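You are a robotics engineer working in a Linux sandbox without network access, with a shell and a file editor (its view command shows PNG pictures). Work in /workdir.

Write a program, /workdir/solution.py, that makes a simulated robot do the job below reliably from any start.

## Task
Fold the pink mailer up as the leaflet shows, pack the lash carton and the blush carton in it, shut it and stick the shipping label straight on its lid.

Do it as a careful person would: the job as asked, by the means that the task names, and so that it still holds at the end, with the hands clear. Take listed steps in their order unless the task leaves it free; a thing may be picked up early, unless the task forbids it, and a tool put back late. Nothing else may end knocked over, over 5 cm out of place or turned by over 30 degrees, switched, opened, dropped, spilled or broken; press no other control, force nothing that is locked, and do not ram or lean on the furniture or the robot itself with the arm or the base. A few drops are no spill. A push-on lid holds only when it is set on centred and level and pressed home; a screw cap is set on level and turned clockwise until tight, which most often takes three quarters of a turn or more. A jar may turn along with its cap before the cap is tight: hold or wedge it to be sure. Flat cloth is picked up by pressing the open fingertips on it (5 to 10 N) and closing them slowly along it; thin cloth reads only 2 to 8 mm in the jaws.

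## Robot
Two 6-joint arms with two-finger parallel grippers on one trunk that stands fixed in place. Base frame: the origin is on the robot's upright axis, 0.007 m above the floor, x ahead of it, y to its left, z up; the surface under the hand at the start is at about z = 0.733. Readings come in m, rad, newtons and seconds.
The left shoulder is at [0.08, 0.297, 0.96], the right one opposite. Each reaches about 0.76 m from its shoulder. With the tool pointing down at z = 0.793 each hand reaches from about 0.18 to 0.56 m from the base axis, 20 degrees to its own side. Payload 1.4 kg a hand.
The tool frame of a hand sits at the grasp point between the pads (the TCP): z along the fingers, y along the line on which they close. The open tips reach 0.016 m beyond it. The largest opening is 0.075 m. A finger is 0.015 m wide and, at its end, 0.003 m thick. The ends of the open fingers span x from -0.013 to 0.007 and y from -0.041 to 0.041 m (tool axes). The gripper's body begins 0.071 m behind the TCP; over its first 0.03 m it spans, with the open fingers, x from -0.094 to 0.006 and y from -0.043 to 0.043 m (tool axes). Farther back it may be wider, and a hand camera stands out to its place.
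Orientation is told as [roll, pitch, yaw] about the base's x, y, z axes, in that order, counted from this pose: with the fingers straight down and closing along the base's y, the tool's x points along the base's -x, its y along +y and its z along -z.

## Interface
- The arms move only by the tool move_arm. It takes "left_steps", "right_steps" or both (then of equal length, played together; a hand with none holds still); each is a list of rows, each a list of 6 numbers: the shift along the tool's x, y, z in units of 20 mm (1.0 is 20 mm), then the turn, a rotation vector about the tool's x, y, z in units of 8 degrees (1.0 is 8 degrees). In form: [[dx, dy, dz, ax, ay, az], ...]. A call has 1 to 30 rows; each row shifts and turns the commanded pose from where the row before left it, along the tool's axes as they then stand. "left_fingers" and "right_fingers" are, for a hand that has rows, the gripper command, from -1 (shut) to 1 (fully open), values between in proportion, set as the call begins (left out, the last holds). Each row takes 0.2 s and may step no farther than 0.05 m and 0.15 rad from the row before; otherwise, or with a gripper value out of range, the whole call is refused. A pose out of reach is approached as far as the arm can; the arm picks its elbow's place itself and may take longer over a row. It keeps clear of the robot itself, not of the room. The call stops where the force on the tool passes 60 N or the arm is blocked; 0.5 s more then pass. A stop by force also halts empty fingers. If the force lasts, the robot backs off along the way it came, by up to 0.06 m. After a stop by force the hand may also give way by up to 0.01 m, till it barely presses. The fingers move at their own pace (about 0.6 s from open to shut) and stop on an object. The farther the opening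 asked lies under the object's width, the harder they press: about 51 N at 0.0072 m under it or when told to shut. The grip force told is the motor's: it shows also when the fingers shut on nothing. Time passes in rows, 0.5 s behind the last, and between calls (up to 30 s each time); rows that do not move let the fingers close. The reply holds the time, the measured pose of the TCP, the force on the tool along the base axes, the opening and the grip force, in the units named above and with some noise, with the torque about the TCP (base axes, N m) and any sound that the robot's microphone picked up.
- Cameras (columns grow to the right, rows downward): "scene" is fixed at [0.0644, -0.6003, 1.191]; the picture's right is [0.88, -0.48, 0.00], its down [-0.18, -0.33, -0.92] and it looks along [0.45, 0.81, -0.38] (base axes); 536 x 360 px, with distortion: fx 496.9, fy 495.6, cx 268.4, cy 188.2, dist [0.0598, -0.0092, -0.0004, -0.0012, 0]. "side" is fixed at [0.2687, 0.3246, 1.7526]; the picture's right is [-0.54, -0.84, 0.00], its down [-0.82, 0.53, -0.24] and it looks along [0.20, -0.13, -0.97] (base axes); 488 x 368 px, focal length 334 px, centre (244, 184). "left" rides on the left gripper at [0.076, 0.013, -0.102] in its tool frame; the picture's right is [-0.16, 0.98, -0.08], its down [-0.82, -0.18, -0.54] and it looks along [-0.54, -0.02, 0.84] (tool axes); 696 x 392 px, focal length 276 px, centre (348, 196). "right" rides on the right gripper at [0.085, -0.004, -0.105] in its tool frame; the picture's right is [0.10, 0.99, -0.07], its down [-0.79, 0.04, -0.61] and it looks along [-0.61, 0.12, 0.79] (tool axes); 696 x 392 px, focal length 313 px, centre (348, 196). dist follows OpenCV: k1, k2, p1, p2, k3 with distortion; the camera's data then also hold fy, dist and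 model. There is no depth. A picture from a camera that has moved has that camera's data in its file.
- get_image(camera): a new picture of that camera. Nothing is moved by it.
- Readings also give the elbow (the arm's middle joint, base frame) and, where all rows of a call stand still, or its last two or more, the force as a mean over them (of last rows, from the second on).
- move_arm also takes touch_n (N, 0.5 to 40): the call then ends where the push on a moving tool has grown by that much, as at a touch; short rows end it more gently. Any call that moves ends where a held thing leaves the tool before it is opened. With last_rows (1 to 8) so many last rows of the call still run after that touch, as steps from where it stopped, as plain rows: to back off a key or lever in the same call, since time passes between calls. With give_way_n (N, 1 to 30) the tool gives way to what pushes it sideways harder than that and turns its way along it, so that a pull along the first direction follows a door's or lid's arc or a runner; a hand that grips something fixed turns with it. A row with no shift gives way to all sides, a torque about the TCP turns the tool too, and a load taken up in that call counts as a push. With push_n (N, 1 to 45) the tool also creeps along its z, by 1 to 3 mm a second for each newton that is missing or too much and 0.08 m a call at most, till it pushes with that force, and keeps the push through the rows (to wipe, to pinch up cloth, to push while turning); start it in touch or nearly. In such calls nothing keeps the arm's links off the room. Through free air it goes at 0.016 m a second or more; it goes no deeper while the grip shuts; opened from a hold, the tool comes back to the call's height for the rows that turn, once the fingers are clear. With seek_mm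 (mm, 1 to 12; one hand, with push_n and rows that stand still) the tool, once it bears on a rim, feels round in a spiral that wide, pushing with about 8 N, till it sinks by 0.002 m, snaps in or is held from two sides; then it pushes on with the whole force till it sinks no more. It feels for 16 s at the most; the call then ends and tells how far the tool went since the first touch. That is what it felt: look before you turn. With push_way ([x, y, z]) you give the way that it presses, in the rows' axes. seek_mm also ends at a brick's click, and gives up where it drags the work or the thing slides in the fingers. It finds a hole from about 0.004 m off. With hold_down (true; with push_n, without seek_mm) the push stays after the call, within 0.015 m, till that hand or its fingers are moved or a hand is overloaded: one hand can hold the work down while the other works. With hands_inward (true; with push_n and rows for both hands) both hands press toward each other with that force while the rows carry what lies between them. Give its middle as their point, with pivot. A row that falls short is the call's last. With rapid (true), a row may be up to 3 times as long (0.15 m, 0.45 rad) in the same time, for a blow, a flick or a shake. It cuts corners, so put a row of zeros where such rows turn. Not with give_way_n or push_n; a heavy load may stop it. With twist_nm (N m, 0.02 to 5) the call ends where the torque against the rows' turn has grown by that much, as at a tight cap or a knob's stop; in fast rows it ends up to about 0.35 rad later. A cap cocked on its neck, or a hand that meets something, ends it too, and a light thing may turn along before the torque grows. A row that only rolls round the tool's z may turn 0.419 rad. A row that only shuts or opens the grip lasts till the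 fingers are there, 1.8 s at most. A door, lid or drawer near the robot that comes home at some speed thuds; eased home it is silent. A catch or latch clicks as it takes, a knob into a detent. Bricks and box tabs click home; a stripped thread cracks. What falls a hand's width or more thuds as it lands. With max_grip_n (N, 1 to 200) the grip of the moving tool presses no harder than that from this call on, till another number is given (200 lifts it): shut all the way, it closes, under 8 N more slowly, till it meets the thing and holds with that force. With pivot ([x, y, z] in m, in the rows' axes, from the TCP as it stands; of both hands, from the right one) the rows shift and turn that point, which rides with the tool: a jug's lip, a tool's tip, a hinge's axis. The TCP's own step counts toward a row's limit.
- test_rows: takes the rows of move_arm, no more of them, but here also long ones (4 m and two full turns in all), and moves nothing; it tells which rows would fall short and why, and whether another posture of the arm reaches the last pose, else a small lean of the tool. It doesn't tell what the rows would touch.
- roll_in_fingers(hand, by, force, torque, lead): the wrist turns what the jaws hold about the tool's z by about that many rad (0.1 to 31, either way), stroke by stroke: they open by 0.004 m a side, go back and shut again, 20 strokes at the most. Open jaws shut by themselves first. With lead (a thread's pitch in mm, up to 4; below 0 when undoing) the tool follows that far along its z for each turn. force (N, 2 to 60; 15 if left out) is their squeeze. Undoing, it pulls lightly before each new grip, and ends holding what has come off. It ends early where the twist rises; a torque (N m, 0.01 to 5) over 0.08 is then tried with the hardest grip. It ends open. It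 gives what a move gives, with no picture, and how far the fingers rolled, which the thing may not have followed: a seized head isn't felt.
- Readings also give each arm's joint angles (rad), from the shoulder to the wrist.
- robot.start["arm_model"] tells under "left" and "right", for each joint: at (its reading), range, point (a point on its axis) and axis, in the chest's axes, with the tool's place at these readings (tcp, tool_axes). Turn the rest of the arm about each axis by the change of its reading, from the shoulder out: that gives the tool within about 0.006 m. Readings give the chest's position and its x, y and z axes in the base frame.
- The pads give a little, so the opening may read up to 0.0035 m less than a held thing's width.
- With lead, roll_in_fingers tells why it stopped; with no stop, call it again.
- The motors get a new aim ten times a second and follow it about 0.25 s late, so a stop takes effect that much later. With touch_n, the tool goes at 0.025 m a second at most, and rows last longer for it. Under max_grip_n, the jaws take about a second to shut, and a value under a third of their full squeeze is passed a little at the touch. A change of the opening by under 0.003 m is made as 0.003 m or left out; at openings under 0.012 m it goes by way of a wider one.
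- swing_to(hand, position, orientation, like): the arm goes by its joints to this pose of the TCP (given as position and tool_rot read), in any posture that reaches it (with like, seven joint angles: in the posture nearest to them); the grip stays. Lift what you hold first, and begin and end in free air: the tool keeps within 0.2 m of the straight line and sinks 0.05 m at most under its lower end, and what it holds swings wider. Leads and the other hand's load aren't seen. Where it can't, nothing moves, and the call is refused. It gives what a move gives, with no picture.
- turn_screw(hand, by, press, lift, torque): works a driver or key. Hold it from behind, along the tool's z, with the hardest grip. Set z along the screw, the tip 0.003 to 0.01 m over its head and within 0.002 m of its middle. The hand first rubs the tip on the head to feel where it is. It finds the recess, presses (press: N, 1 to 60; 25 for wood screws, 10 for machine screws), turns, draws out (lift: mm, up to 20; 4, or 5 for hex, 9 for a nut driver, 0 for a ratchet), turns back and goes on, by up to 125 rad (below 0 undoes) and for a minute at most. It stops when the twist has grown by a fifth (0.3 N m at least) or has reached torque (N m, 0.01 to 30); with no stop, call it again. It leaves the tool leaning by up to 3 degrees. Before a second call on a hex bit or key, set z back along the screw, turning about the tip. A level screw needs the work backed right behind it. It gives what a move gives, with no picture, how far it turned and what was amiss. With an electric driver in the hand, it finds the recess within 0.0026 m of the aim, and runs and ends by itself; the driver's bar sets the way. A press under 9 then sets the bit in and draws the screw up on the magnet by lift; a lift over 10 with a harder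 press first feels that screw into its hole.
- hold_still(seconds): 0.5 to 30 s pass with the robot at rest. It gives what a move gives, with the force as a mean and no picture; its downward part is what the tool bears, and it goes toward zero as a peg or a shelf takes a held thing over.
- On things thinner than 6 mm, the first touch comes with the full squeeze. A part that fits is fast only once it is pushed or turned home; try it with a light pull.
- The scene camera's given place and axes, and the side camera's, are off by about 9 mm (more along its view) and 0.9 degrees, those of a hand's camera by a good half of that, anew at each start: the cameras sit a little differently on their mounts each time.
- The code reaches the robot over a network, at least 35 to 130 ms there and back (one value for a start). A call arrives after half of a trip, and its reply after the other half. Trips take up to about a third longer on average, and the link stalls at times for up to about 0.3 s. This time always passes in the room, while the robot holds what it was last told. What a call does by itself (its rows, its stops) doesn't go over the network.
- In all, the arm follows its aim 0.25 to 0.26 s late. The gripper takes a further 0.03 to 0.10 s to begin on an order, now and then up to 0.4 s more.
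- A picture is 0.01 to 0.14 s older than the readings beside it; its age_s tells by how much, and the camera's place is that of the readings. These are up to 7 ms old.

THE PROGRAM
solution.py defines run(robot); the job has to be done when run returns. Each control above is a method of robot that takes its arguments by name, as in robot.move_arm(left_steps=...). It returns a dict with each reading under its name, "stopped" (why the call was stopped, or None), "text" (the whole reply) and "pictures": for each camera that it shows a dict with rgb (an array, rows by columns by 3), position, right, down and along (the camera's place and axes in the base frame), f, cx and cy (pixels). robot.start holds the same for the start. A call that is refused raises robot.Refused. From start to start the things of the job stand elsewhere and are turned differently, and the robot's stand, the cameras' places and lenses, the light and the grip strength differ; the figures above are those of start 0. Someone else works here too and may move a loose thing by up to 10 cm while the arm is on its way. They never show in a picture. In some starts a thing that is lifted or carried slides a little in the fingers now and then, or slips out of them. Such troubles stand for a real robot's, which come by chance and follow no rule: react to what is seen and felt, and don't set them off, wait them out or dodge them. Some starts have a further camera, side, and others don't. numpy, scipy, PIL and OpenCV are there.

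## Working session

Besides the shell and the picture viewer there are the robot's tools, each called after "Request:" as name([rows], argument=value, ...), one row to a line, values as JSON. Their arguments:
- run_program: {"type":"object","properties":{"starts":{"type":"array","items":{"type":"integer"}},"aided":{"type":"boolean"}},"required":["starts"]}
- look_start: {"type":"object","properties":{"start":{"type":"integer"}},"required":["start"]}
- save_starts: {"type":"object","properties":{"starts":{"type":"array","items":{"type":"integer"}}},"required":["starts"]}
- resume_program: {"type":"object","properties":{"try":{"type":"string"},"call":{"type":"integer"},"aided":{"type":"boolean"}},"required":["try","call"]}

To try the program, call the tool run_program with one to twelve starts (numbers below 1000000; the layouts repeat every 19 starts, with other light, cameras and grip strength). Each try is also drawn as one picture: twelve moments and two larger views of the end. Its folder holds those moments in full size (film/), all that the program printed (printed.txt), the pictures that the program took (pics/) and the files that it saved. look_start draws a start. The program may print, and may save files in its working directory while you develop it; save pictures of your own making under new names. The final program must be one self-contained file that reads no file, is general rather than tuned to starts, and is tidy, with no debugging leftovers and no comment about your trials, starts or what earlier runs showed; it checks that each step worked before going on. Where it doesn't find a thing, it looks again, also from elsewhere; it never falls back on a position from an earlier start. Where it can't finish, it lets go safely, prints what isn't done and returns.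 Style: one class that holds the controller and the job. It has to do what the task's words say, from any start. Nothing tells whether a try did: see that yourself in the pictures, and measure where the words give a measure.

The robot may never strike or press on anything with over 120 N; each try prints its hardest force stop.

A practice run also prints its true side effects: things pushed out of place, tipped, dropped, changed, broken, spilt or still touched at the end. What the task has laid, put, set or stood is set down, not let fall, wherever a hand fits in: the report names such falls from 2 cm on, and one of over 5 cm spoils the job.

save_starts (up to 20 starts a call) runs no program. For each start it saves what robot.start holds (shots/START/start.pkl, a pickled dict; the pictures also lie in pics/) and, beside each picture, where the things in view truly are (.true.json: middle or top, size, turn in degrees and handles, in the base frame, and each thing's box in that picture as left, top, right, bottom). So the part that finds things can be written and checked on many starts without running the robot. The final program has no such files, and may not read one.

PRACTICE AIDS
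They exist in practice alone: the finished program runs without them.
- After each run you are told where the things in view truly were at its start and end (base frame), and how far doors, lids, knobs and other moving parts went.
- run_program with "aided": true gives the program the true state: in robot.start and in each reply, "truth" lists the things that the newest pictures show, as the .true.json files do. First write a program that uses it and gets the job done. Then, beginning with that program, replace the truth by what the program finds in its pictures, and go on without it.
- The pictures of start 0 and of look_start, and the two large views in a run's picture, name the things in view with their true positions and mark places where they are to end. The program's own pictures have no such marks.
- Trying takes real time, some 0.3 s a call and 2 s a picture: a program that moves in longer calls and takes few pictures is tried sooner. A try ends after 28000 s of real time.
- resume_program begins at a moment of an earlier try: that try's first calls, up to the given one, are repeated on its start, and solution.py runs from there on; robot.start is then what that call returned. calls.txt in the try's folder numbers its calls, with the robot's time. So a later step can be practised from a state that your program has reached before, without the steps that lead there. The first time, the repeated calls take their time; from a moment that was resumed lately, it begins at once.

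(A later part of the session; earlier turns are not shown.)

```bash
cd /workdir && cat > p1.py <<'E'
from ed import sub
import re
s=open('src/f_pack.py').read()
s=s[:s.index('    def look_into_tray')]+'''    def jut(self, name):
        """How far a carton reaches out of its slot toward a wing, the tuck flap or the other's slot."""
        frame, size = self.cartons[name]
        corners = carry(invert(self.slot(name)) @ frame, np.c_[size * list(product((-0.5, 0.5), repeat=2)), np.zeros(4)])
        outward = corners[:, 0] * (1 if name == "lash" else -1)
        return max(outward.max() - size[0] / 2, -outward.min() - size[0] / 2 - 4, np.abs(corners[:, 1] - 6).max() - 48)

    def look_into_tray(self):
        """Notes where the tray and the cartons in it are."""
        self.move(speed=200, left=[self.shifted("left", (0, 0, max(0, 95 - self.place_of("left")[2])))])
        view, = self.look_from(left=self.near("left", (-42, -54, 132), (0, 0, -1), (-1, -1, 0)))
        before = self.box
        if self.fit_mailer([self.evidence(view)], []) > 0.08 or np.linalg.norm((self.box - before)[:2, 3]) > 25:
            self.box = before
            raise RuntimeError("the tray is not where it was")
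        self.move(speed=220, left=[self.aside("left")])
        for name in CARTONS:
            frame, _ = self.measure_carton(view, name, self.box @ pose((0, 0, CARD))) or (BASE, None)
            if self.in_tray(frame):
                self.cartons[name] = (frame, self.cartons[name][1]); dprint(name, carry(invert(self.box), frame[:3, 3]), round(wrap(yaw_of(frame) - yaw_of(self.box), np.pi / 2) / DEG), self.cartons[name][1], _, self.jut(name).round(1))
            elif self.in_tray(self.cartons[name][0]):
                self.find_carton(name)
        cartons(self)
'''
open('src/f_pack.py','w').write(s)
sub('f_pack','''            return self.shift_carton(name)
''','''            return
''')
sub('h_job','''            juts = self.look_into_tray()
            name = next((name for name in CARTONS if juts.get(name, np.inf) > 5 + 1.5 * shifts[name]), None)''','''            self.look_into_tray()
            name = next((name for name in CARTONS if self.jut(name) > 5 + 1.5 * shifts[name]), None)''')
sub('h_job','if name in juts:','if self.in_tray(self.cartons[name][0]):')
sub('h_job','''if angles[f"{hand} {wall} ear"] < 50:''','''if angles[f"{hand} {wall} ear"] < 68:''')
sub('h_job','''>= 50, "an ear''','''>= 62, "an ear''')
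sub('h_job','self.locate([hand], {outer: 44})','self.locate([hand], {outer: 44, inner: 0})')
s=open('rep.py').read()
s=s.replace("if h+'_fingers' in k: s.grip[h]=(k[h+'_fingers']+1)*37.5","""if h+'_fingers' in k:
                w=(k[h+'_fingers']+1)*37.5; o=1e3*s.d.qpos[s.qa[h]:][6:8].sum(); s.grip[h]=o-3 if 1.8<o-w<3 else w""")
open('rep.py','w').write(s)
E
python3 p1.py; grep -a "\] hold \|\] grip [lr].*fw=\(5\|6\|7\|8\|9\)" runs/103*/out.txt | grep "bw=[6-9]" | sed -E 's,runs/103_start,,; s,/out.txt:, ,; s/ F\[[^]]*\]//; s/ (l[a-z]*|r[a-z]+)=-?[0-9]+//g' | head -70; sed -n '/def fit_mailer/,/def stand_by/p' src/c_track.py
```

```text
305 [192 275.7] grip l[ 4 -3 9] w2.7 box[4 4 1] 0 tilt1 bw=88 fw=62
305 [194 278.8] hold l[ 3 -4 11] w2.7 box[-1 -0 0] 1 bw=88 fw=86
305 [274 397.4] grip r[0 0 0] w2.7 box[3 2 0] -1 bw=88 fw=89
305 [276 399.9] hold r[ 2 -3 2] w2.4 box[ 4 -6 0] 0 bw=88 fw=90
305 [347 494.6] grip r[1 1 1] w2.7 box[1 0 0] -0 bw=89 fw=90
305 [349 497.0] hold r[0 0 3] w2.7 box[-1 -3 0] 0 bw=89 fw=90
305 [384 538.6] grip r[1 1 0] w2.4 box[1 1 0] -0 bw=89 fw=90
305 [386 541.1] hold r[3 0 3] w2.4 box[ 2 -4 0] 0 bw=89 fw=90
305 [421 582.3] grip r[0 3 0] w2.4 box[1 2 0] 1 bw=89 fw=90
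305 [423 584.8] hold r[0 0 2] w2.7 box[ 1 -3 0] 0 bw=89 fw=90
306 [166 242.3] grip l[ 1 -1 -3] w2.2 box[ 2 -1 0] 0 bw=91 fw=62
306 [168 245.7] hold l[ 1 -3 -4] w2.2 box[ 3 -3 0] -0 bw=90 fw=87
306 [250 367.1] grip r[-4 1 -1] w2.4 box[2 5 0] -0 bw=88 fw=89
306 [252 370.1] hold r[-3 -1 -1] w2.4 box[ 3 -1 0] -0 bw=88 fw=90
306 [342 492.0] grip l[ 0 -1 -2] w41.8 box[-1 -1 0] -0 bw=89 fw=90
306 [360 516.3] grip l[ 1 0 -3] w40.7 box[-1 -1 0] -0 bw=89 fw=90
306 [391 556.6] grip l[ 0 -2 -3] w54.6 box[-1 -1 0] -0 bw=89 fw=90
306 [416 592.1] grip r[-2 4 -4] w2.4 box[1 4 0] 1 bw=89 fw=90
306 [418 594.6] hold r[-3 -1 -3] w2.4 box[ 0 -2 0] 1 bw=89 fw=91
306 [449 642.6] grip l[-1 2 5] w2.4 box[1 3 0] 0 bw=90 fw=90
306 [450 643.8] hold l[0 3 8] w2.4 box[1 3 0] 0 bw=90 fw=90
306 [523 753.7] grip r[0 0 7] w0.2 bw=91 fw=89 tf=88
310 [185 274.4] grip l[-2 -2 -1] w2.1 box[ 3 -0 0] -1 bw=91 fw=62
310 [187 277.9] hold l[ 0 -1 0] w2.1 box[ 5 -0 0] -1 bw=90 fw=86
310 [267 401.6] grip r[ 2 -3 0] w2.6 box[ 1 -1 0] -0 bw=88 fw=90
310 [269 404.4] hold r[ 1 -5 2] w2.6 box[ 1 -8 0] 0 bw=88 fw=91
310 [414 606.9] grip r[ 1 -3 1] w2.6 box[ 2 -2 0] -1 bw=89 fw=90
310 [416 609.6] hold r[ 1 -6 4] w2.6 box[ -0 -11 0] 0 bw=89 fw=91
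310 [447 658.0] grip l[-1 3 1] w2.6 box[2 4 0] -0 bw=90 fw=90
310 [448 659.3] hold l[0 4 2] w2.6 box[2 4 0] -0 bw=90 fw=90
313 [211 270.2] grip l[-3 -1 -1] w2.0 box[ 2 -0 1] -1 bw=90 fw=61
313 [213 273.6] hold l[-1 -4 -1] w2.0 box[ 6 -4 0] -0 bw=90 fw=86
313 [289 384.7] grip r[ 1 -2 -3] w2.4 box[1 2 1] 0 bw=88 fw=89
313 [291 387.6] hold r[ -1 -10 -4] w2.4 box[ 1 -10 1] -0 bw=88 fw=91
313 [392 518.4] grip l[-1 0 3] w46.9 box[-3 1 0] 0 bw=89 fw=90
313 [420 556.5] grip l[ 1 -1 -1] w47.9 box[-3 1 0] -0 bw=89 fw=90
313 [442 588.9] grip r[ 1 -3 -3] w2.7 box[-1 -2 0] -0 bw=89 fw=90
313 [444 591.4] hold r[ 1 -9 -2] w2.7 box[ -1 -11 0] 1 bw=89 fw=91
313 [475 637.3] grip l[-1 1 1] w2.7 box[-1 2 1] -0 bw=89 fw=90
313 [476 638.5] hold l[1 1 2] w2.7 box[-1 2 1] -0 bw=89 fw=90
313 [546 744.1] grip r[0 1 6] w0.3 bw=91 fw=89 tf=88
315 [140 210.5] grip l[-1 1 -1] w2.0 box[-1 0 0] -1 bw=91 fw=62
315 [142 213.7] hold l[-2 -4 -3] w2.0 box[-1 -5 0] -0 bw=90 fw=88
315 [222 333.6] grip r[ 2 0 -1] w2.6 box[0 2 0] 0 bw=88 fw=89
315 [224 336.7] hold r[ 1 -6 -1] w2.6 box[-0 -7 0] 1 bw=88 fw=90
315 [315 460.4] grip l[-1 1 -3] w46.9 box[-1 -3 0] -1 bw=89 fw=89
315 [343 499.9] grip l[ 0 0 -2] w52.8 box[-3 -1 0] -1 bw=89 fw=89
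315 [365 531.8] grip r[ 2 -2 -3] w2.6 box[-1 -0 0] -1 bw=89 fw=90
315 [367 534.4] hold r[ 2 -6 -2] w2.6 box[-3 -8 0] -0 bw=89 fw=90
315 [398 582.6] grip l[1 1 2] w2.6 box[-1 0 0] -0 bw=90 fw=90
315 [399 583.9] hold l[2 1 4] w2.6 box[-1 0 0] -0 bw=90 fw=90
315 [475 697.8] grip r[-1 1 4] w0.3 bw=91 fw=89 tf=88
316 [161 218.8] grip l[-1 -2 -1] w2.2 box[ 4 -0 1] 0 bw=91 fw=61
316 [163 222.2] hold l[ 1 -1 0] w2.2 box[ 5 -1 0] -0 bw=90 fw=86
316 [239 334.3] grip r[ 2 -2 0] w2.5 box[3 0 0] 0 bw=88 fw=89
316 [241 336.7] hold r[ 2 -4 1] w2.5 box[ 2 -6 0] -0 bw=88 fw=90
316 [362 492.7] grip l[ 0 1 -2] w53.5 box[-2 1 0] 0 bw=89 fw=90
316 [386 527.0] grip r[ 1 -1 -1] w2.5 box[2 0 0] -0 bw=89 fw=90
316 [388 529.6] hold r[ 1 -6 0] w2.5 box[ 0 -10 0] -0 bw=89 fw=91
316 [419 576.6] grip l[1 1 6] w2.5 box[2 2 0] -1 bw=89 fw=90
316 [420 577.8] hold l[3 2 9] w2.5 box[2 2 0] 0 bw=89 fw=90
317 [172 267.3] grip r[0 0 1] w2.0 box[-1 0 0] 0 bw=61 fw=53
317 [201 358.9] grip l[-2 0 0] w2.3 box[1 1 1] -0 bw=88 fw=60 BENT{'l': 7}
317 [203 362.4] hold l[-5 0 -1] w2.3 box[-1 1 0] -0 bw=88 fw=86 BENT{'l': 5}
317 [286 485.4] grip r[1 0 2] w2.6 box[0 4 0] 1 bw=88 fw=89
317 [288 488.4] hold r[ 0 -2 3] w2.6 box[-0 -4 0] 1 bw=88 fw=90
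317 [358 586.4] grip r[1 0 1] w2.6 box[-1 1 1] 0 bw=88 fw=90
317 [360 588.9] hold r[-1 -4 4] w2.6 box[-3 -5 0] 1 bw=88 fw=90
317 [440 693.7] grip l[ 1 0 -2] w47.8 box[-3 0 0] -0 bw=89 fw=90
317 [465 729.0] grip r[2 1 0] w2.6 box[-2 2 0] 0 bw=89 fw=90
    def fit_mailer(self, views, names, widely=False):
        """Fits the mailer's pose and the named creases to the views; gives the share of it that they contradict."""
        start = self.box
        guess = np.r_[0, 0, 0, [self.angles[name] for name in names]]
        ranges = [range(-120, 121, 30)] * 2 + [range(-180, 181, 30)] + [
            range(*SWING.get(name.split()[-1], (0, 101)), 4) for name in names]

        def unpack(x):
            angles = {**self.angles, **dict(zip(names, x[3:]))}
            angles.update({side + " top": angles[side + " inner"] for side in SIDE})
            return start @ level_pose(x[0], x[1], 0, x[2] / 120), angles

        def cost(x):
            pink, other, length = self.agreement(views, *unpack(x))
            return (other - pink) / 16 - length + 0.5 * np.abs(x - guess)[3:].clip(0, 30).sum()

        def scan(x, indices, stride=1):
            grid = list(product(*(ranges[index][::stride] for index in indices)))
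            trials = np.tile(x, (len(grid) + 1, 1))
            trials[1:, indices] = grid
            return min(trials, key=cost)

        def polish(x, count, step):
            simplex = x[:count] + step * np.r_[np.zeros((1, count)), np.eye(count)]
            fit = minimize(lambda part: cost(np.r_[part, x[count:]]), x[:count], method="Nelder-Mead",
                           options=dict(initial_simplex=simplex, xatol=0.7, fatol=3, maxfev=30 * count))
            return np.r_[fit.x, x[count:]]

        x = polish(polish(scan(guess, [0, 1, 2]) if widely else guess, 3, 25), 3, -6)
        for pair in (("left outer", "left inner"), ("right outer", "right inner"), ("back", "lid"), ("lid", "tuck")):
            if set(pair) <= set(names):
                x = scan(x, [3 + names.index(name) for name in pair], 3)
        for step in (4, -4, 2):
            for index in range(3, len(x)):
                x = scan(x, [index])
            x = polish(x, len(x), step)
        self.box, angles = unpack(x)
        self.angles.update(angles)
        pink, other, _ = self.agreement(views, self.box, angles)
        return (other + 500) / (pink + other + 1)

    def stand_by(self, hand):
```

```bash
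cd /workdir && cat > p1.py <<'E'
from ed import sub
sub('e_fold','''            self.move(**{hand: [up] + [self.holding(hand, angle - 5, lift=8)] * 2})
''','''            self.move(**{hand: [up] + [self.holding(hand, angle - 5, lift=8)] * 2})
            if np.linalg.norm(to_rotvec((invert(self.goal[hand][0]) @ self.tip(hand))[:3, :3])) > 0.07:
                self.move(speed=80, **{hand: [self.holding(hand, angle)]}); status(self, "twisted", hand)
                self.move(fingers={hand: 14}, **{hand: [self.holding(hand, angle)] * 2})
                self.grip_card(hand, "front wall")
''')
E
python3 p1.py; (./m.sh n=9 nokeep=1 > /tmp/m9.txt 2>&1; cat /tmp/m9.txt | head -32 | H="l" W=200 ./y.sh;  cat /tmp/m9.txt | ./g.sh "twisted| g " | tail -32)
```

```text
3 over (36, np.float64(8.0)) l[1 -1 1] w74.0 | 
 g 50.0 49.938368010064416 6.567551688395042
24 grip l[0 0 0] w49.9 | L.pad>blush_carton:2
25 up l[0 0 -2] w49.9 | L.pad>blush_carton:2
28 down l[1 -2 0] w49.9 | L.pad>blush_carton:2
32 over (18, np.float64(-21.150000000000002)) l[1 0 1] w72.0 | 
 g 48.0 47.966354340673654 6.763406883896778
53 grip l[0 0 0] w48.0 | L.pad>lash_carton:2
54 up l[0 -1 -3] w48.0 | L.pad>lash_carton:2
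57 down l[1 -1 0] w48.0 | L.pad>lash_carton:2
60 seen 0% | 
61 over l[0 -1 0] w0.0 r[1 -1 0] w0.0 box[17 37 0] -10 | 
62 slid to 10 l[-2 -13 0] w0.0 r[-23 14 4] w0.0 box[8 1 0] 6 | FEED:12 L.tip>table:51 R.tip>table:22 L.tip>left_back_ear:1 R.tip>right_wing:9 R.tip>right_back_ear:4 L.tip>left_wing:1
63 slid on l[-2 -13 0] w0.0 r[-6 9 3] w0.0 box[8 -1 0] 6 | L.tip>table:4 R.tip>right_wing:2 R.tip>table:14 R.tip>right_back_ear:0
64 slid on l[-2 -12 0] w0.0 r[0 5 3] w0.0 box[8 -3 0] 5 | L.tip>table:4 R.tip>table:5 R.tip>right_back_ear:2
67 seen 0% | L.tip>table:4 R.tip>table:4 R.tip>right_back_ear:1 L.tip>left_wing:0
68 hold r[3 -1 2] w0.0 | 
70 V l[1 2 4] w0.0 lbe=51 | L.tip>table:11 L.tip>left_back_ear:7
72 before l[0 -1 1] w30.0 lbe=22 | L.tip>left_back_ear:6
73 in l[2 0 3] w30.0 lbe=22 | 
74 under l[0 -1 -1] w30.1 lbe=41 | L.pad>left_back_ear:1
75 grip l[1 -1 1] w2.5 lbe=42 | L.pad>left_back_ear:8
76 58 l[-1 -1 0] w2.5 box[0 0 0] 1 bw=57 lbe=42 | 
78 free l[0 -2 0] w2.5 box[0 -1 0] 0 bw=29 lbe=42 | 
79 drawn l[1 -1 2] w2.5 box[3 0 1] 1 tilt1 bw=29 lbe=41 | 
80 hold r[1 -1 2] w0.0 box[1 1 0] 1 bw=30 lbe=42 | 
81 off l[0 0 -2] w26.0 box[1 1 0] 1 bw=20 lbe=23 | L.pad>left_back_ear:1
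83 seen 0% bw=20 lbe=23 | 
85 V l[-1 2 2] w0.0 bw=20 lbe=22 lfe=48 | L.tip>table:36 L.tip>left_front_ear:7
87 before l[1 -2 0] w30.0 bw=20 lbe=22 lfe=21 | L.tip>left_front_ear:6
88 in l[1 0 3] w30.0 bw=20 lbe=22 lfe=21 | L.pad>left_front_ear:1
89 under l[0 -1 -1] w30.1 bw=20 lbe=22 lfe=41 | L.pad>left_front_ear:2
[83 97.0] seen 0% bw=20 lbe=23
[122 198.1] seen 0% bw=90 fw=61 lbe=9 lfe=15 llw=4 l=-24 rbe=-27
[129 207.5] seen 0% bw=83 fw=86 lbe=10 lfe=16 llw=4 l=-24 rbe=-27
[136 223.5] seen 0% bw=67 fw=87 lbe=10 lfe=16 llw=3 l=-24 rbe=81
[143 234.9] seen 0% bw=68 fw=87 lbe=11 lfe=16 llw=3 l=-24 rbe=81 rfe=85
[158 259.3] seen 0% bw=82 fw=87 lbe=12 lfe=16 llw=3 l=-24 rbe=81 rfe=85 row=46
[171 276.1] seen 0% bw=84 fw=88 lbe=12 lfe=17 llw=3 l=-24
[181 291.8] seen 0% bw=84 fw=83 lbe=13 lfe=17 l=-24
[188 300.2] seen 0% bw=83 fw=88 lbe=13 lfe=17 l=-25
[195 316.0] seen 0% bw=83 fw=89 lfe=17 l=-25
[202 327.2] seen 0% bw=83 fw=89 lfe=85 l=-25
[213 343.2] seen 0% bw=83 fw=89 lfe=85 low=46 l=-25
[226 360.0] seen 0% bw=90 fw=90 l=-26
[236 375.5] seen 0% bw=90 fw=90 l=-25
 lash [-425. -2. 9.] -67 0 blush [-461. 139. 9.] 21 0 shipping [250. 138. 75.] -36 0
 g 48.0 47.97938698650076 6.268216805646944
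lash [27. 0.8 2.7] 0 [101. 48.] [101. 48.] -2.0
 lash [27. 1. 12.] -180 0 blush [-461. 139. 9.] 21 0 shipping [249. 138. 75.] -36 0
 g 50.0 49.93836072135797 6.567419709544197
lash [27. 0.8 2.7] 0 [101. 48.] [101. 48.] -1.9
blush [-50.3 1. 2.7] 0 [50. 50.] [50. 50.] 1.9
 lash [27. 1. 12.] -180 0 blush [-50. 1. 12.] -90 0 shipping [249. 138. 75.] -36 0
[320 462.2] seen 0% bw=90 fw=90 l=-25
[327 469.8] seen 0% bw=90 fw=90 l=-25
[339 499.9] seen 0% bw=90 fw=90 llw=100 l=-3
[344 505.5] seen 0% bw=90 fw=90 llw=99 l=-3
[350 511.8] seen 0% bw=90 fw=90 llw=99 l=-3
[361 540.2] seen 0% bw=90 fw=90 llw=97 l=-4 rlw=99
[371 557.9] seen 0% bw=90 fw=90 llw=96 rlw=98 tf=47
[388 588.6] seen 0% bw=90 fw=90 llw=92 l=92 rlw=131 tf=88
DONE shut
took 66 s
```

```bash
cd /workdir && tail -22 /tmp/m9.txt | W=210 ./y.sh; ./b.sh 99
```

```text
361 seen 0% llw=97 l=-4 rlw=99 | 
362 at r[-1 -3 1] w36.0 llw=97 l=-3 rlw=99 BENT{'r': 9} | 
364 90 r[-2 0 1] w3.0 box[0 -1 0] -1 llw=97 l=-6 rlw=99 tf=92 BENT{'r': 9} | R.pad>tuck:21
365 45 r[-2 1 3] w3.0 box[-1 -1 0] -1 llw=97 rlw=99 tf=46 | 
366 off r[0 2 0] w36.0 box[-1 -1 0] 0 llw=97 l=-3 rlw=99 tf=48 | 
371 seen 0% llw=96 rlw=98 tf=47 | 
373 behind r[0 0 0] w52.0 box[0 -2 0] -1 llw=96 rlw=98 tf=46 | 
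374 over l[0 0 0] w66.0 box[0 -2 0] -1 llw=96 rlw=98 tf=46 | 
375 68 l[-3 6 4] w65.9 box[0 -2 0] -1 llw=96 l=13 rlw=98 tf=71 | L.tip>tuck:3
376 88 l[-3 3 -1] w66.0 box[0 -2 0] -1 llw=96 l=12 rlw=98 tf=92 | L.tip>tuck:4 R.tip>back:0
377 bent l[-3 0 0] w66.2 box[0 -2 0] -1 llw=96 l=9 rlw=98 tf=115 | R.tip>back:1 L.tip>tuck:5 L.pad>tuck:7
378 grip l[-2 -6 0] w44.1 box[0 -1 0] -1 llw=96 l=15 rlw=97 tf=115 | L.pad>tuck:7
379 50 l[-4 -10 -14] w44.6 box[0 -1 0] -1 llw=96 l=63 rlw=97 tf=111 | L.pad>tuck:3 L.pad>lid:7
380 68 l[-3 -2 1] w43.7 box[1 2 0] 0 llw=96 l=73 rlw=97 tf=113 | L.pad>lid:5 L.pad>tuck:4 L.tip>front:8 R.fing>back:0 R.fin>right_outer:0
381 70 l[-3 2 -3] w48.1 box[0 -2 0] 0 llw=96 l=72 rlw=97 tf=102 | L.tip>front:12 R.fing>back:0 L.pad>tuck:4 R.fin>right_outer:0 L.pad>lid:5 L.tip>lid:3
382 72 l[-3 5 -2] w70.0 box[0 -2 0] 0 llw=96 l=73 rlw=97 tf=102 | L.tip>lid:4
383 shut l[-3 7 1] w70.1 box[0 -1 0] 1 llw=92 l=91 rlw=131 tf=88 | L.tip>lid:15
384 held l[-3 7 0] w70.1 box[0 -1 0] 1 llw=92 l=92 rlw=132 tf=87 | L.tip>lid:7
385 off l[-1 1 -2] w70.0 box[0 -1 0] 1 llw=92 l=92 rlw=132 tf=87 | L.tip>lid:7
388 seen 0% llw=92 l=92 rlw=131 tf=88 | 
DONE shut
took 66 s
```

Request:
run_program(starts=[305,307,308,309,310,314,316,317,318,319,320,321], aided=true)

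```text
start 305: the program ran to its end; ended at 828 s after 572 calls; force stops 0; side effects: none; picture: runs/110_start305/film.png
truly, at the start (base frame, m): pink mailer middle [0.48, -0.071, 0.751], turned 98.0 degrees; lash carton middle [0.362, 0.16, 0.759], turned -79.0 degrees; pink mailer inside top [0.476, -0.072, 0.753], turned 98.0 degrees; blush carton middle [0.524, 0.339, 0.758], turned 86.0 degrees; shipping label middle [0.455, -0.429, 0.825], turned -96.0 degrees; pink mailer lid middle [0.307, -0.094, 0.751], turned to -0.0 degrees (shut 90.0, open 0.0); pink mailer tuck flap middle [0.225, -0.105, 0.751], turned to -0.0 degrees (shut 90.0, open 0.0); pink mailer left lid wing middle [0.321, -0.204, 0.751], turned to 0.0 degrees (shut 90.0, open 0.0); pink mailer back wall middle [0.393, -0.083, 0.751], turned to -0.0 degrees (shut 90.0, open 0.0); pink mailer left back ear middle [0.41, -0.202, 0.751], turned to 0.0 degrees (shut 90.0, open 0.0); pink mailer right lid wing middle [0.292, 0.015, 0.751], turned to 0.0 degrees (shut 90.0, open 0.0); pink mailer right back ear middle [0.378, 0.036, 0.751], turned to 0.0 degrees (shut 90.0, open 0.0); pink mailer left outer wall middle [0.497, -0.2, 0.751], turned to -0.0 degrees (shut 90.0, open 0.0); pink mailer left wall top middle [0.502, -0.235, 0.751], turned to 0.0 degrees (shut 90.0, open 0.0); pink mailer right outer wall middle [0.463, 0.058, 0.751], turned to -0.0 degrees (shut 90.0, open 0.0); pink mailer left inner wall middle [0.507, -0.268, 0.751], turned to 0.0 degrees (shut 90.0, open 0.0)
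truly, at the end (base frame, m): shipping label middle [0.442, 0.021, 0.814], turned -91.0 degrees; pink mailer left wall top middle [0.442, 0.114, 0.814], turned to 85.6 degrees (shut 90.0, open 0.0); pink mailer left inner wall middle [0.442, 0.111, 0.784], turned to 93.7 degrees (shut 90.0, open 0.0); pink mailer right wall top middle [0.439, -0.076, 0.814], turned to 86.2 degrees (shut 90.0, open 0.0); pink mailer right outer wall middle [0.439, -0.079, 0.783], turned to 89.6 degrees (shut 90.0, open 0.0); pink mailer right inner wall middle [0.439, -0.072, 0.784], turned to 93.2 degrees (shut 90.0, open 0.0); pink mailer lid middle [0.441, 0.019, 0.812], turned to 91.4 degrees (shut 90.0, open 0.0); pink mailer tuck flap middle [0.387, 0.02, 0.781], turned to 88.2 degrees (shut 90.0, open 0.0); pink mailer front wall middle [0.384, 0.02, 0.782], turned to 89.3 degrees (shut 90.0, open 0.0); pink mailer back wall middle [0.497, 0.018, 0.783], turned to 91.0 degrees (shut 90.0, open 0.0); label feeder middle [0.496, -0.433, 0.787], turned -96.0 degrees
truly, parts that move: pink mailer lid turns from 90 (shut) to 0 (open) degrees: -0 at the start, -70.8 to 91.5 on the way, 91.4 at the end; pink mailer tuck flap turns from 90 (shut) to 0 (open) degrees: -0 at the start, -0 to 115.3 on the way, 88.2 at the end; pink mailer left lid wing turns from 90 (shut) to 0 (open) degrees: 0 at the start, 0 to 172 on the way, 98.4 at the end; pink mailer back wall turns from 90 (shut) to 0 (open) degrees: -0 at the start, -0.4 to 151.1 on the way, 91 at the end; pink mailer left back ear turns from 90 (shut) to 0 (open) degrees: 0 at the start, -77.9 to 172 on the way, 89.5 at the end; pink mailer right lid wing turns from 90 (shut) to 0 (open) degrees: 0 at the start, 0 to 172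 on the way, 101.1 at the end; pink mailer right back ear turns from 90 (shut) to 0 (open) degrees: 0 at the start, -77.9 to 163.3 on the way, 89.5 at the end; pink mailer left outer wall turns from 90 (shut) to 0 (open) degrees: -0 at the start, -12.4 to 90.4 on the way, 89.6 at the end

start 307: the program ran to its end; ended at 887 s after 623 calls; force stops 0; side effects: order label is still touched; picture: runs/110_start307/film.png
truly, at the start (base frame, m): pink mailer middle [0.447, 0.092, 0.732], turned -61.0 degrees; lash carton middle [0.367, 0.349, 0.739], turned -21.0 degrees; pink mailer inside top [0.45, 0.093, 0.733], turned -61.0 degrees; blush carton middle [0.655, 0.348, 0.739], turned 36.0 degrees; shipping label middle [0.482, -0.341, 0.805], turned -98.0 degrees; pink mailer front wall middle [0.37, 0.05, 0.732], turned to 0.0 degrees (shut 90.0, open 0.0); pink mailer right front ear middle [0.428, -0.055, 0.732], turned to -0.0 degrees (shut 90.0, open 0.0); pink mailer left wall top middle [0.368, 0.236, 0.732], turned to 0.0 degrees (shut 90.0, open 0.0); pink mailer left inner wall middle [0.352, 0.266, 0.732], turned to 0.0 degrees (shut 90.0, open 0.0); pink mailer left outer wall middle [0.385, 0.206, 0.732], turned to -0.0 degrees (shut 90.0, open 0.0); pink mailer left front ear middle [0.313, 0.155, 0.732], turned to -0.0 degrees (shut 90.0, open 0.0); pink mailer left back ear middle [0.466, 0.238, 0.732], turned to 0.0 degrees (shut 90.0, open 0.0); pink mailer right outer wall middle [0.509, -0.023, 0.732], turned to -0.0 degrees (shut 90.0, open 0.0); pink mailer right wall top middle [0.526, -0.053, 0.732], turned to 0.0 degrees (shut 90.0, open 0.0); pink mailer right inner wall middle [0.542, -0.083, 0.732],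 turned to 0.0 degrees (shut 90.0, open 0.0); pink mailer back wall middle [0.524, 0.134, 0.732], turned to -0.0 degrees (shut 90.0, open 0.0)
truly, at the end (base frame, m): pink mailer middle [0.393, 0.008, 0.811], turned -103.0 degrees; lash carton middle [0.331, -0.016, 0.739], turned -99.0 degrees; pink mailer inside top [0.39, 0.009, 0.814], turned -103.0 degrees; shipping label middle [0.285, -0.082, 0.895], turned -160.0 degrees; pink mailer left outer wall middle [0.388, 0.11, 0.796], turned to 89.6 degrees (shut 90.0, open 0.0); pink mailer right outer wall middle [0.344, -0.082, 0.796], turned to 89.6 degrees (shut 90.0, open 0.0); pink mailer back wall middle [0.339, 0.02, 0.845], turned to 91.1 degrees (shut 90.0, open 0.0); pink mailer right lid wing middle [0.276, -0.052, 0.772], turned to 96.6 degrees (shut 90.0, open 0.0); pink mailer lid middle [0.278, 0.034, 0.787], turned to 18.4 degrees (shut 90.0, open 0.0); pink mailer tuck flap middle [0.244, 0.042, 0.718], turned to 43.6 degrees (shut 90.0, open 0.0); label feeder middle [0.522, -0.346, 0.768], turned -98.0 degrees
truly, parts that move: pink mailer front wall turns from 90 (shut) to 0 (open) degrees: 0 at the start, 0 to 123.6 on the way, 90.2 at the end; pink mailer right front ear turns from 90 (shut) to 0 (open) degrees: -0 at the start, -1.3 to 169.1 on the way, 89.5 at the end; pink mailer left wall top turns from 90 (shut) to 0 (open) degrees: 0 at the start, 0 to 98 on the way, 85.7 at the end; pink mailer left inner wall turns from 90 (shut) to 0 (open) degrees: 0 at the start, 0 to 108 on the way, 93.6 at the end; pink mailer left outer wall turns from 90 (shut) to 0 (open) degrees: -0 at the start, -12 to 90.4 on the way, 89.6 at the end; pink mailer left front ear turns from 90 (shut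) to 0 (open) degrees: -0 at the start, -0 to 156.3 on the way, 89.5 at the end; pink mailer left back ear turns from 90 (shut) to 0 (open) degrees: 0 at the start, -78.8 to 169.1 on the way, 89.5 at the end; pink mailer right outer wall turns from 90 (shut) to 0 (open) degrees: -0 at the start, -1.1 to 90.4 on the way, 89.6 at the end
Trouble while shutting the lid: the lid is not home.
Trouble while sticking the label on: the right hand can't reach [387. -18. 864.].
Trouble while sticking the label on: the right hand can't reach [387. -21. 864.].
Trouble while sticking the label on: the label was not found on its feeder.
Trouble while sticking the label on: the label was not found on its feeder.

start 308: the program ran to its end; ended at 802 s after 554 calls; force stops 0; side effects: none; picture: runs/110_start308/film.png
truly, at the start (base frame, m): pink mailer middle [0.383, 0.061, 0.742], turned -61.0 degrees; lash carton middle [0.612, 0.334, 0.749], turned -119.0 degrees; pink mailer inside top [0.386, 0.063, 0.744], turned -61.0 degrees; blush carton middle [0.444, 0.355, 0.75], turned -107.0 degrees; shipping label middle [0.52, -0.219, 0.816], turned -123.0 degrees; pink mailer left inner wall middle [0.286, 0.235, 0.742], turned to 0.0 degrees (shut 90.0, open 0.0); pink mailer front wall middle [0.306, 0.019, 0.742], turned to 0.0 degrees (shut 90.0, open 0.0); pink mailer left wall top middle [0.303, 0.205, 0.742], turned to 0.0 degrees (shut 90.0, open 0.0); pink mailer left outer wall middle [0.32, 0.175, 0.742], turned to -0.0 degrees (shut 90.0, open 0.0); pink mailer right front ear middle [0.365, -0.086, 0.742], turned to -0.0 degrees (shut 90.0, open 0.0); pink mailer left back ear middle [0.4, 0.208, 0.742], turned to 0.0 degrees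 (shut 90.0, open 0.0); pink mailer left front ear middle [0.249, 0.124, 0.742], turned to -0.0 degrees (shut 90.0, open 0.0); pink mailer right outer wall middle [0.446, -0.053, 0.742], turned to -0.0 degrees (shut 90.0, open 0.0); pink mailer left lid wing middle [0.482, 0.242, 0.742], turned to 0.0 degrees (shut 90.0, open 0.0); pink mailer right wall top middle [0.463, -0.083, 0.742], turned to 0.0 degrees (shut 90.0, open 0.0); pink mailer back wall middle [0.46, 0.104, 0.742], turned to -0.0 degrees (shut 90.0, open 0.0)
truly, at the end (base frame, m): pink mailer middle [0.439, 0.081, 0.742], turned -95.0 degrees; lash carton middle [0.442, 0.04, 0.752], turned 86.0 degrees; blush carton middle [0.447, 0.118, 0.753], turned -4.0 degrees; shipping label middle [0.52, -0.219, 0.816], turned -123.0 degrees; pink mailer right lid wing middle [0.429, -0.006, 0.821], turned to 88.8 degrees (shut 90.0, open 0.0); pink mailer right wall top middle [0.431, -0.014, 0.806], turned to 86.2 degrees (shut 90.0, open 0.0); pink mailer left lid wing middle [0.444, 0.163, 0.822], turned to 101.1 degrees (shut 90.0, open 0.0); pink mailer left wall top middle [0.448, 0.175, 0.806], turned to 86.9 degrees (shut 90.0, open 0.0); pink mailer right outer wall middle [0.431, -0.018, 0.774], turned to 89.6 degrees (shut 90.0, open 0.0); pink mailer left outer wall middle [0.448, 0.179, 0.774], turned to 89.6 degrees (shut 90.0, open 0.0); pink mailer right inner wall middle [0.431, -0.01, 0.775], turned to 93.2 degrees (shut 90.0, open 0.0); pink mailer left inner wall middle [0.447, 0.172, 0.775], turned to 92.5 degrees (shut 90.0, open 0.0); pink mailer tuck flap middle [0.382, 0.086, 0.864], turned to 58.1 degrees (shut 90.0, open 0.0); pink mailer lid middle [0.452, 0.079, 0.84],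 turned to 50.8 degrees (shut 90.0, open 0.0); label feeder middle [0.553, -0.241, 0.778], turned -123.0 degrees; pink mailer front wall middle [0.383, 0.085, 0.774], turned to 90.6 degrees (shut 90.0, open 0.0)
truly, parts that move: pink mailer left inner wall turns from 90 (shut) to 0 (open) degrees: 0 at the start, 0 to 105.3 on the way, 92.5 at the end; pink mailer front wall turns from 90 (shut) to 0 (open) degrees: 0 at the start, 0 to 124.1 on the way, 90.6 at the end; pink mailer left wall top turns from 90 (shut) to 0 (open) degrees: 0 at the start, 0 to 99.1 on the way, 86.9 at the end; pink mailer left outer wall turns from 90 (shut) to 0 (open) degrees: -0 at the start, -4.4 to 90.4 on the way, 89.6 at the end; pink mailer right front ear turns from 90 (shut) to 0 (open) degrees: -0 at the start, -0 to 165 on the way, 89.5 at the end; pink mailer left back ear turns from 90 (shut) to 0 (open) degrees: 0 at the start, -77.2 to 172 on the way, 89.5 at the end; pink mailer left front ear turns from 90 (shut) to 0 (open) degrees: -0 at the start, -0 to 160.3 on the way, 89.5 at the end; pink mailer right outer wall turns from 90 (shut) to 0 (open) degrees: -0 at the start, -3.1 to 90.4 on the way, 89.6 at the end
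Trouble while shutting the lid: the lid is not home.
Trouble while shutting the lid: the lid is not home.
Trouble while shutting the lid: the lid is not home.
Trouble while shutting the lid: the lid is not home.

start 309: the program ran to its end; ended at 822 s after 625 calls; force stops 0; side effects: none; picture: runs/110_start309/film.png
truly, at the start (base frame, m): pink mailer middle [0.424, 0.062, 0.737], turned 134.0 degrees; lash carton middle [0.475, 0.383, 0.744], turned 7.0 degrees; pink mailer inside top [0.421, 0.059, 0.738], turned 134.0 degrees; blush carton middle [0.636, 0.342, 0.745], turned -109.0 degrees; shipping label middle [0.467, -0.303, 0.81], turned -67.0 degrees; pink mailer lid middle [0.299, -0.06, 0.737], turned to -0.0 degrees (shut 90.0, open 0.0); pink mailer right inner wall middle [0.285, 0.204, 0.737], turned to 0.0 degrees (shut 90.0, open 0.0); pink mailer tuck flap middle [0.24, -0.118, 0.737], turned to -0.0 degrees (shut 90.0, open 0.0); pink mailer right wall top middle [0.309, 0.18, 0.737], turned to -0.0 degrees (shut 90.0, open 0.0); pink mailer right lid wing middle [0.222, 0.018, 0.737], turned to 0.0 degrees (shut 90.0, open 0.0); pink mailer right outer wall middle [0.333, 0.155, 0.737], turned to -0.0 degrees (shut 90.0, open 0.0); pink mailer right front ear middle [0.402, 0.209, 0.737], turned to -0.0 degrees (shut 90.0, open 0.0); pink mailer back wall middle [0.361, 0.0, 0.737], turned to -0.0 degrees (shut 90.0, open 0.0); pink mailer right back ear middle [0.278, 0.087, 0.737], turned to 0.0 degrees (shut 90.0, open 0.0); pink mailer left lid wing middle [0.376, -0.139, 0.737], turned to 0.0 degrees (shut 90.0, open 0.0); pink mailer left back ear middle [0.446, -0.084, 0.737], turned to 0.0 degrees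 (shut 90.0, open 0.0)
truly, at the end (base frame, m): pink mailer middle [0.443, 0.018, 0.737], turned -91.0 degrees; shipping label middle [0.467, -0.303, 0.81], turned -67.0 degrees; pink mailer right wall top middle [0.441, -0.078, 0.8], turned to 86.2 degrees (shut 90.0, open 0.0); pink mailer left wall top middle [0.445, 0.113, 0.8], turned to 86.1 degrees (shut 90.0, open 0.0); pink mailer left lid wing middle [0.443, 0.102, 0.784], turned to 97.9 degrees (shut 90.0, open 0.0); pink mailer right lid wing middle [0.44, -0.064, 0.785], turned to 104.3 degrees (shut 90.0, open 0.0); pink mailer right outer wall middle [0.441, -0.081, 0.769], turned to 89.6 degrees (shut 90.0, open 0.0); pink mailer left outer wall middle [0.445, 0.116, 0.769], turned to 89.6 degrees (shut 90.0, open 0.0); label feeder middle [0.504, -0.287, 0.773], turned -67.0 degrees; pink mailer lid middle [0.445, 0.018, 0.807], turned to 82.1 degrees (shut 90.0, open 0.0); pink mailer tuck flap middle [0.39, 0.019, 0.786], turned to 96.2 degrees (shut 90.0, open 0.0); pink mailer front wall middle [0.386, 0.019, 0.768], turned to 89.0 degrees (shut 90.0, open 0.0); pink mailer back wall middle [0.499, 0.017, 0.768], turned to 90.2 degrees (shut 90.0, open 0.0); mailer leaflet middle [0.796, 0.034, 0.868], turned -91.0 degrees
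truly, parts that move: pink mailer lid turns from 90 (shut) to 0 (open) degrees: -0 at the start, -68.6 to 82.1 on the way, 82.1 at the end; pink mailer right inner wall turns from 90 (shut) to 0 (open) degrees: 0 at the start, 0 to 107.2 on the way, 93.2 at the end; pink mailer tuck flap turns from 90 (shut) to 0 (open) degrees: -0 at the start, -0 to 115.3 on the way, 96.2 at the end; pink mailer right wall top turns from 90 (shut) to 0 (open) degrees: -0 at the start, -0 to 98.5 on the way, 86.2 at the end; pink mailer right lid wing turns from 90 (shut) to 0 (open) degrees: 0 at the start, 0 to 172 on the way, 104.3 at the end; pink mailer right outer wall turns from 90 (shut) to 0 (open) degrees: -0 at the start, -0.9 to 90.4 on the way, 89.6 at the end; pink mailer right front ear turns from 90 (shut) to 0 (open) degrees: -0 at the start, -1.9 to 169.2 on the way, 89.5 at the end; pink mailer back wall turns from 90 (shut) to 0 (open) degrees: -0 at the start, -0 to 150.1 on the way, 90.2 at the end
Trouble while shutting the lid: the lid is not home.
Trouble while shutting the lid: the lid is not home.
Trouble while shutting the lid: the lid is not home.
Trouble while shutting the lid: the lid is not home.

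start 310: the program ran to its end; ended at 794 s after 603 calls; force stops 0; side effects: none; picture: runs/110_start310/film.png
truly, at the start (base frame, m): pink mailer middle [0.543, -0.074, 0.745], turned 85.0 degrees; lash carton middle [0.442, 0.169, 0.751], turned 150.0 degrees; pink mailer inside top [0.539, -0.074, 0.746], turned 85.0 degrees; blush carton middle [0.713, 0.104, 0.752], turned -174.0 degrees; shipping label middle [0.279, -0.461, 0.818], turned -108.0 degrees; pink mailer left lid wing middle [0.359, -0.17, 0.745], turned to 0.0 degrees (shut 90.0, open 0.0); pink mailer tuck flap middle [0.286, -0.053, 0.745], turned to -0.0 degrees (shut 90.0, open 0.0); pink mailer lid middle [0.369, -0.06, 0.745], turned to -0.0 degrees (shut 90.0, open 0.0); pink mailer left back ear middle [0.446, -0.187, 0.745], turned to 0.0 degrees (shut 90.0, open 0.0); pink mailer back wall middle [0.455, -0.067, 0.745], turned to -0.0 degrees (shut 90.0, open 0.0); pink mailer right lid wing middle [0.378, 0.05, 0.745], turned to 0.0 degrees (shut 90.0, open 0.0); pink mailer left outer wall middle [0.532, -0.204, 0.745], turned to -0.0 degrees (shut 90.0, open 0.0); pink mailer left wall top middle [0.529, -0.239, 0.745], turned to 0.0 degrees (shut 90.0, open 0.0); pink mailer left inner wall middle [0.526, -0.273, 0.745], turned to 0.0 degrees (shut 90.0, open 0.0); label feeder middle [0.317, -0.473, 0.781], turned -108.0 degrees; pink mailer right back ear middle [0.467, 0.052, 0.745], turned to 0.0 degrees (shut 90.0, open 0.0)
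truly, at the end (base frame, m): pink mailer middle [0.402, 0.024, 0.745], turned -90.0 degrees; lash carton middle [0.41, -0.007, 0.754], turned 91.0 degrees; pink mailer inside top [0.406, 0.024, 0.746], turned -90.0 degrees; blush carton middle [0.407, 0.069, 0.755], turned 91.0 degrees; shipping label middle [0.279, -0.461, 0.818], turned -108.0 degrees; pink mailer left lid wing middle [0.491, 0.134, 0.854], turned to 6.0 degrees (shut 90.0, open 0.0); pink mailer left wall top middle [0.403, 0.119, 0.808], turned to 85.7 degrees (shut 90.0, open 0.0); pink mailer right wall top middle [0.402, -0.071, 0.808], turned to 87.0 degrees (shut 90.0, open 0.0); pink mailer right lid wing middle [0.492, -0.086, 0.852], turned to 0.0 degrees (shut 90.0, open 0.0); pink mailer left outer wall middle [0.403, 0.123, 0.776], turned to 89.6 degrees (shut 90.0, open 0.0); pink mailer right outer wall middle [0.402, -0.074, 0.776], turned to 89.6 degrees (shut 90.0, open 0.0); pink mailer left inner wall middle [0.403, 0.116, 0.777], turned to 93.6 degrees (shut 90.0, open 0.0); pink mailer left front ear middle [0.371, 0.119, 0.775], turned to 89.5 degrees (shut 90.0, open 0.0); pink mailer left back ear middle [0.434, 0.119, 0.775], turned to 89.5 degrees (shut 90.0, open 0.0); pink mailer right inner wall middle [0.402, -0.067, 0.777], turned to 92.3 degrees (shut 90.0, open 0.0); pink mailer right back ear middle [0.434, -0.071, 0.775], turned to 89.5 degrees (shut 90.0, open 0.0)
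truly, parts that move: pink mailer left lid wing turns from 90 (shut) to 0 (open) degrees: 0 at the start, 0 to 17.2 on the way, 6 at the end; pink mailer tuck flap turns from 90 (shut) to 0 (open) degrees: -0 at the start, -0 to -0 on the way, 0 at the end; pink mailer lid turns from 90 (shut) to 0 (open) degrees: -0 at the start, -67 to 2.1 on the way, -35.5 at the end; pink mailer left back ear turns from 90 (shut) to 0 (open) degrees: 0 at the start, -78.7 to 172 on the way, 89.5 at the end; pink mailer back wall turns from 90 (shut) to 0 (open) degrees: -0 at the start, -0 to 162.4 on the way, 89.3 at the end; pink mailer right lid wing turns from 90 (shut) to 0 (open) degrees: 0 at the start, 0 to 0.3 on the way, 0 at the end; pink mailer left outer wall turns from 90 (shut) to 0 (open) degrees: -0 at the start, -5 to 90.4 on the way, 89.6 at the end; pink mailer left wall top turns from 90 (shut) to 0 (open) degrees: 0 at the start, 0 to 98.8 on the way, 85.7 at the end
Trouble while packing the cartons: the blush carton was not found.
Trouble while packing the cartons: the blush carton was not found.
Trouble while packing the cartons: the blush carton was not found.
Trouble while packing the cartons: the blush carton was not found.

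start 314: the program ran to its end; ended at 754 s after 516 calls; force stops 0; side effects: none; picture: runs/110_start314/film.png
truly, at the start (base frame, m): pink mailer middle [0.301, 0.164, 0.749], turned -108.0 degrees; lash carton middle [0.575, 0.371, 0.756], turned 18.0 degrees; pink mailer inside top [0.305, 0.163, 0.751], turned -108.0 degrees; blush carton middle [0.356, 0.461, 0.757], turned -146.0 degrees; shipping label middle [0.512, -0.244, 0.823], turned -78.0 degrees; pink mailer right wall top middle [0.25, 0.007, 0.749], turned to 0.0 degrees (shut 90.0, open 0.0); pink mailer right inner wall middle [0.239, -0.025, 0.749], turned to 0.0 degrees (shut 90.0, open 0.0); pink mailer right outer wall middle [0.26, 0.04, 0.749], turned to -0.0 degrees (shut 90.0, open 0.0); pink mailer right back ear middle [0.346, 0.023, 0.749], turned to 0.0 degrees (shut 90.0, open 0.0); pink mailer right front ear middle [0.181, 0.077, 0.749], turned to -0.0 degrees (shut 90.0, open 0.0); pink mailer right lid wing middle [0.433, 0.005, 0.749], turned to 0.0 degrees (shut 90.0, open 0.0); pink mailer back wall middle [0.385, 0.137, 0.749], turned to -0.0 degrees (shut 90.0, open 0.0); pink mailer left front ear middle [0.256, 0.305, 0.749], turned to -0.0 degrees (shut 90.0, open 0.0); pink mailer left outer wall middle [0.341, 0.288, 0.749], turned to -0.0 degrees (shut 90.0, open 0.0); pink mailer left wall top middle [0.352, 0.321, 0.749], turned to 0.0 degrees (shut 90.0, open 0.0); pink mailer front wall middle [0.217, 0.191, 0.749], turned to 0.0 degrees (shut 90.0, open 0.0)
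truly, at the end (base frame, m): pink mailer middle [0.445, 0.05, 0.749], turned -90.0 degrees; shipping label middle [0.448, 0.049, 0.812], turned -89.0 degrees; pink mailer left wall top middle [0.444, 0.145, 0.812], turned to 88.2 degrees (shut 90.0, open 0.0); pink mailer left inner wall middle [0.444, 0.141, 0.782], turned to 91.2 degrees (shut 90.0, open 0.0); pink mailer right wall top middle [0.446, -0.045, 0.813], turned to 87.1 degrees (shut 90.0, open 0.0); pink mailer right outer wall middle [0.446, -0.049, 0.781], turned to 89.6 degrees (shut 90.0, open 0.0); pink mailer right inner wall middle [0.446, -0.042, 0.782], turned to 92.2 degrees (shut 90.0, open 0.0); label feeder middle [0.552, -0.235, 0.785], turned -78.0 degrees; pink mailer lid middle [0.446, 0.05, 0.81], turned to 91.5 degrees (shut 90.0, open 0.0); pink mailer tuck flap middle [0.391, 0.049, 0.78], turned to 88.1 degrees (shut 90.0, open 0.0); pink mailer front wall middle [0.388, 0.049, 0.781], turned to 89.3 degrees (shut 90.0, open 0.0); pink mailer back wall middle [0.501, 0.05, 0.781], turned to 90.9 degrees (shut 90.0, open 0.0); mailer leaflet middle [0.76, -0.002, 0.88], turned -88.0 degrees; wax strip box middle [0.799, 0.441, 0.821], turned -63.0 degrees
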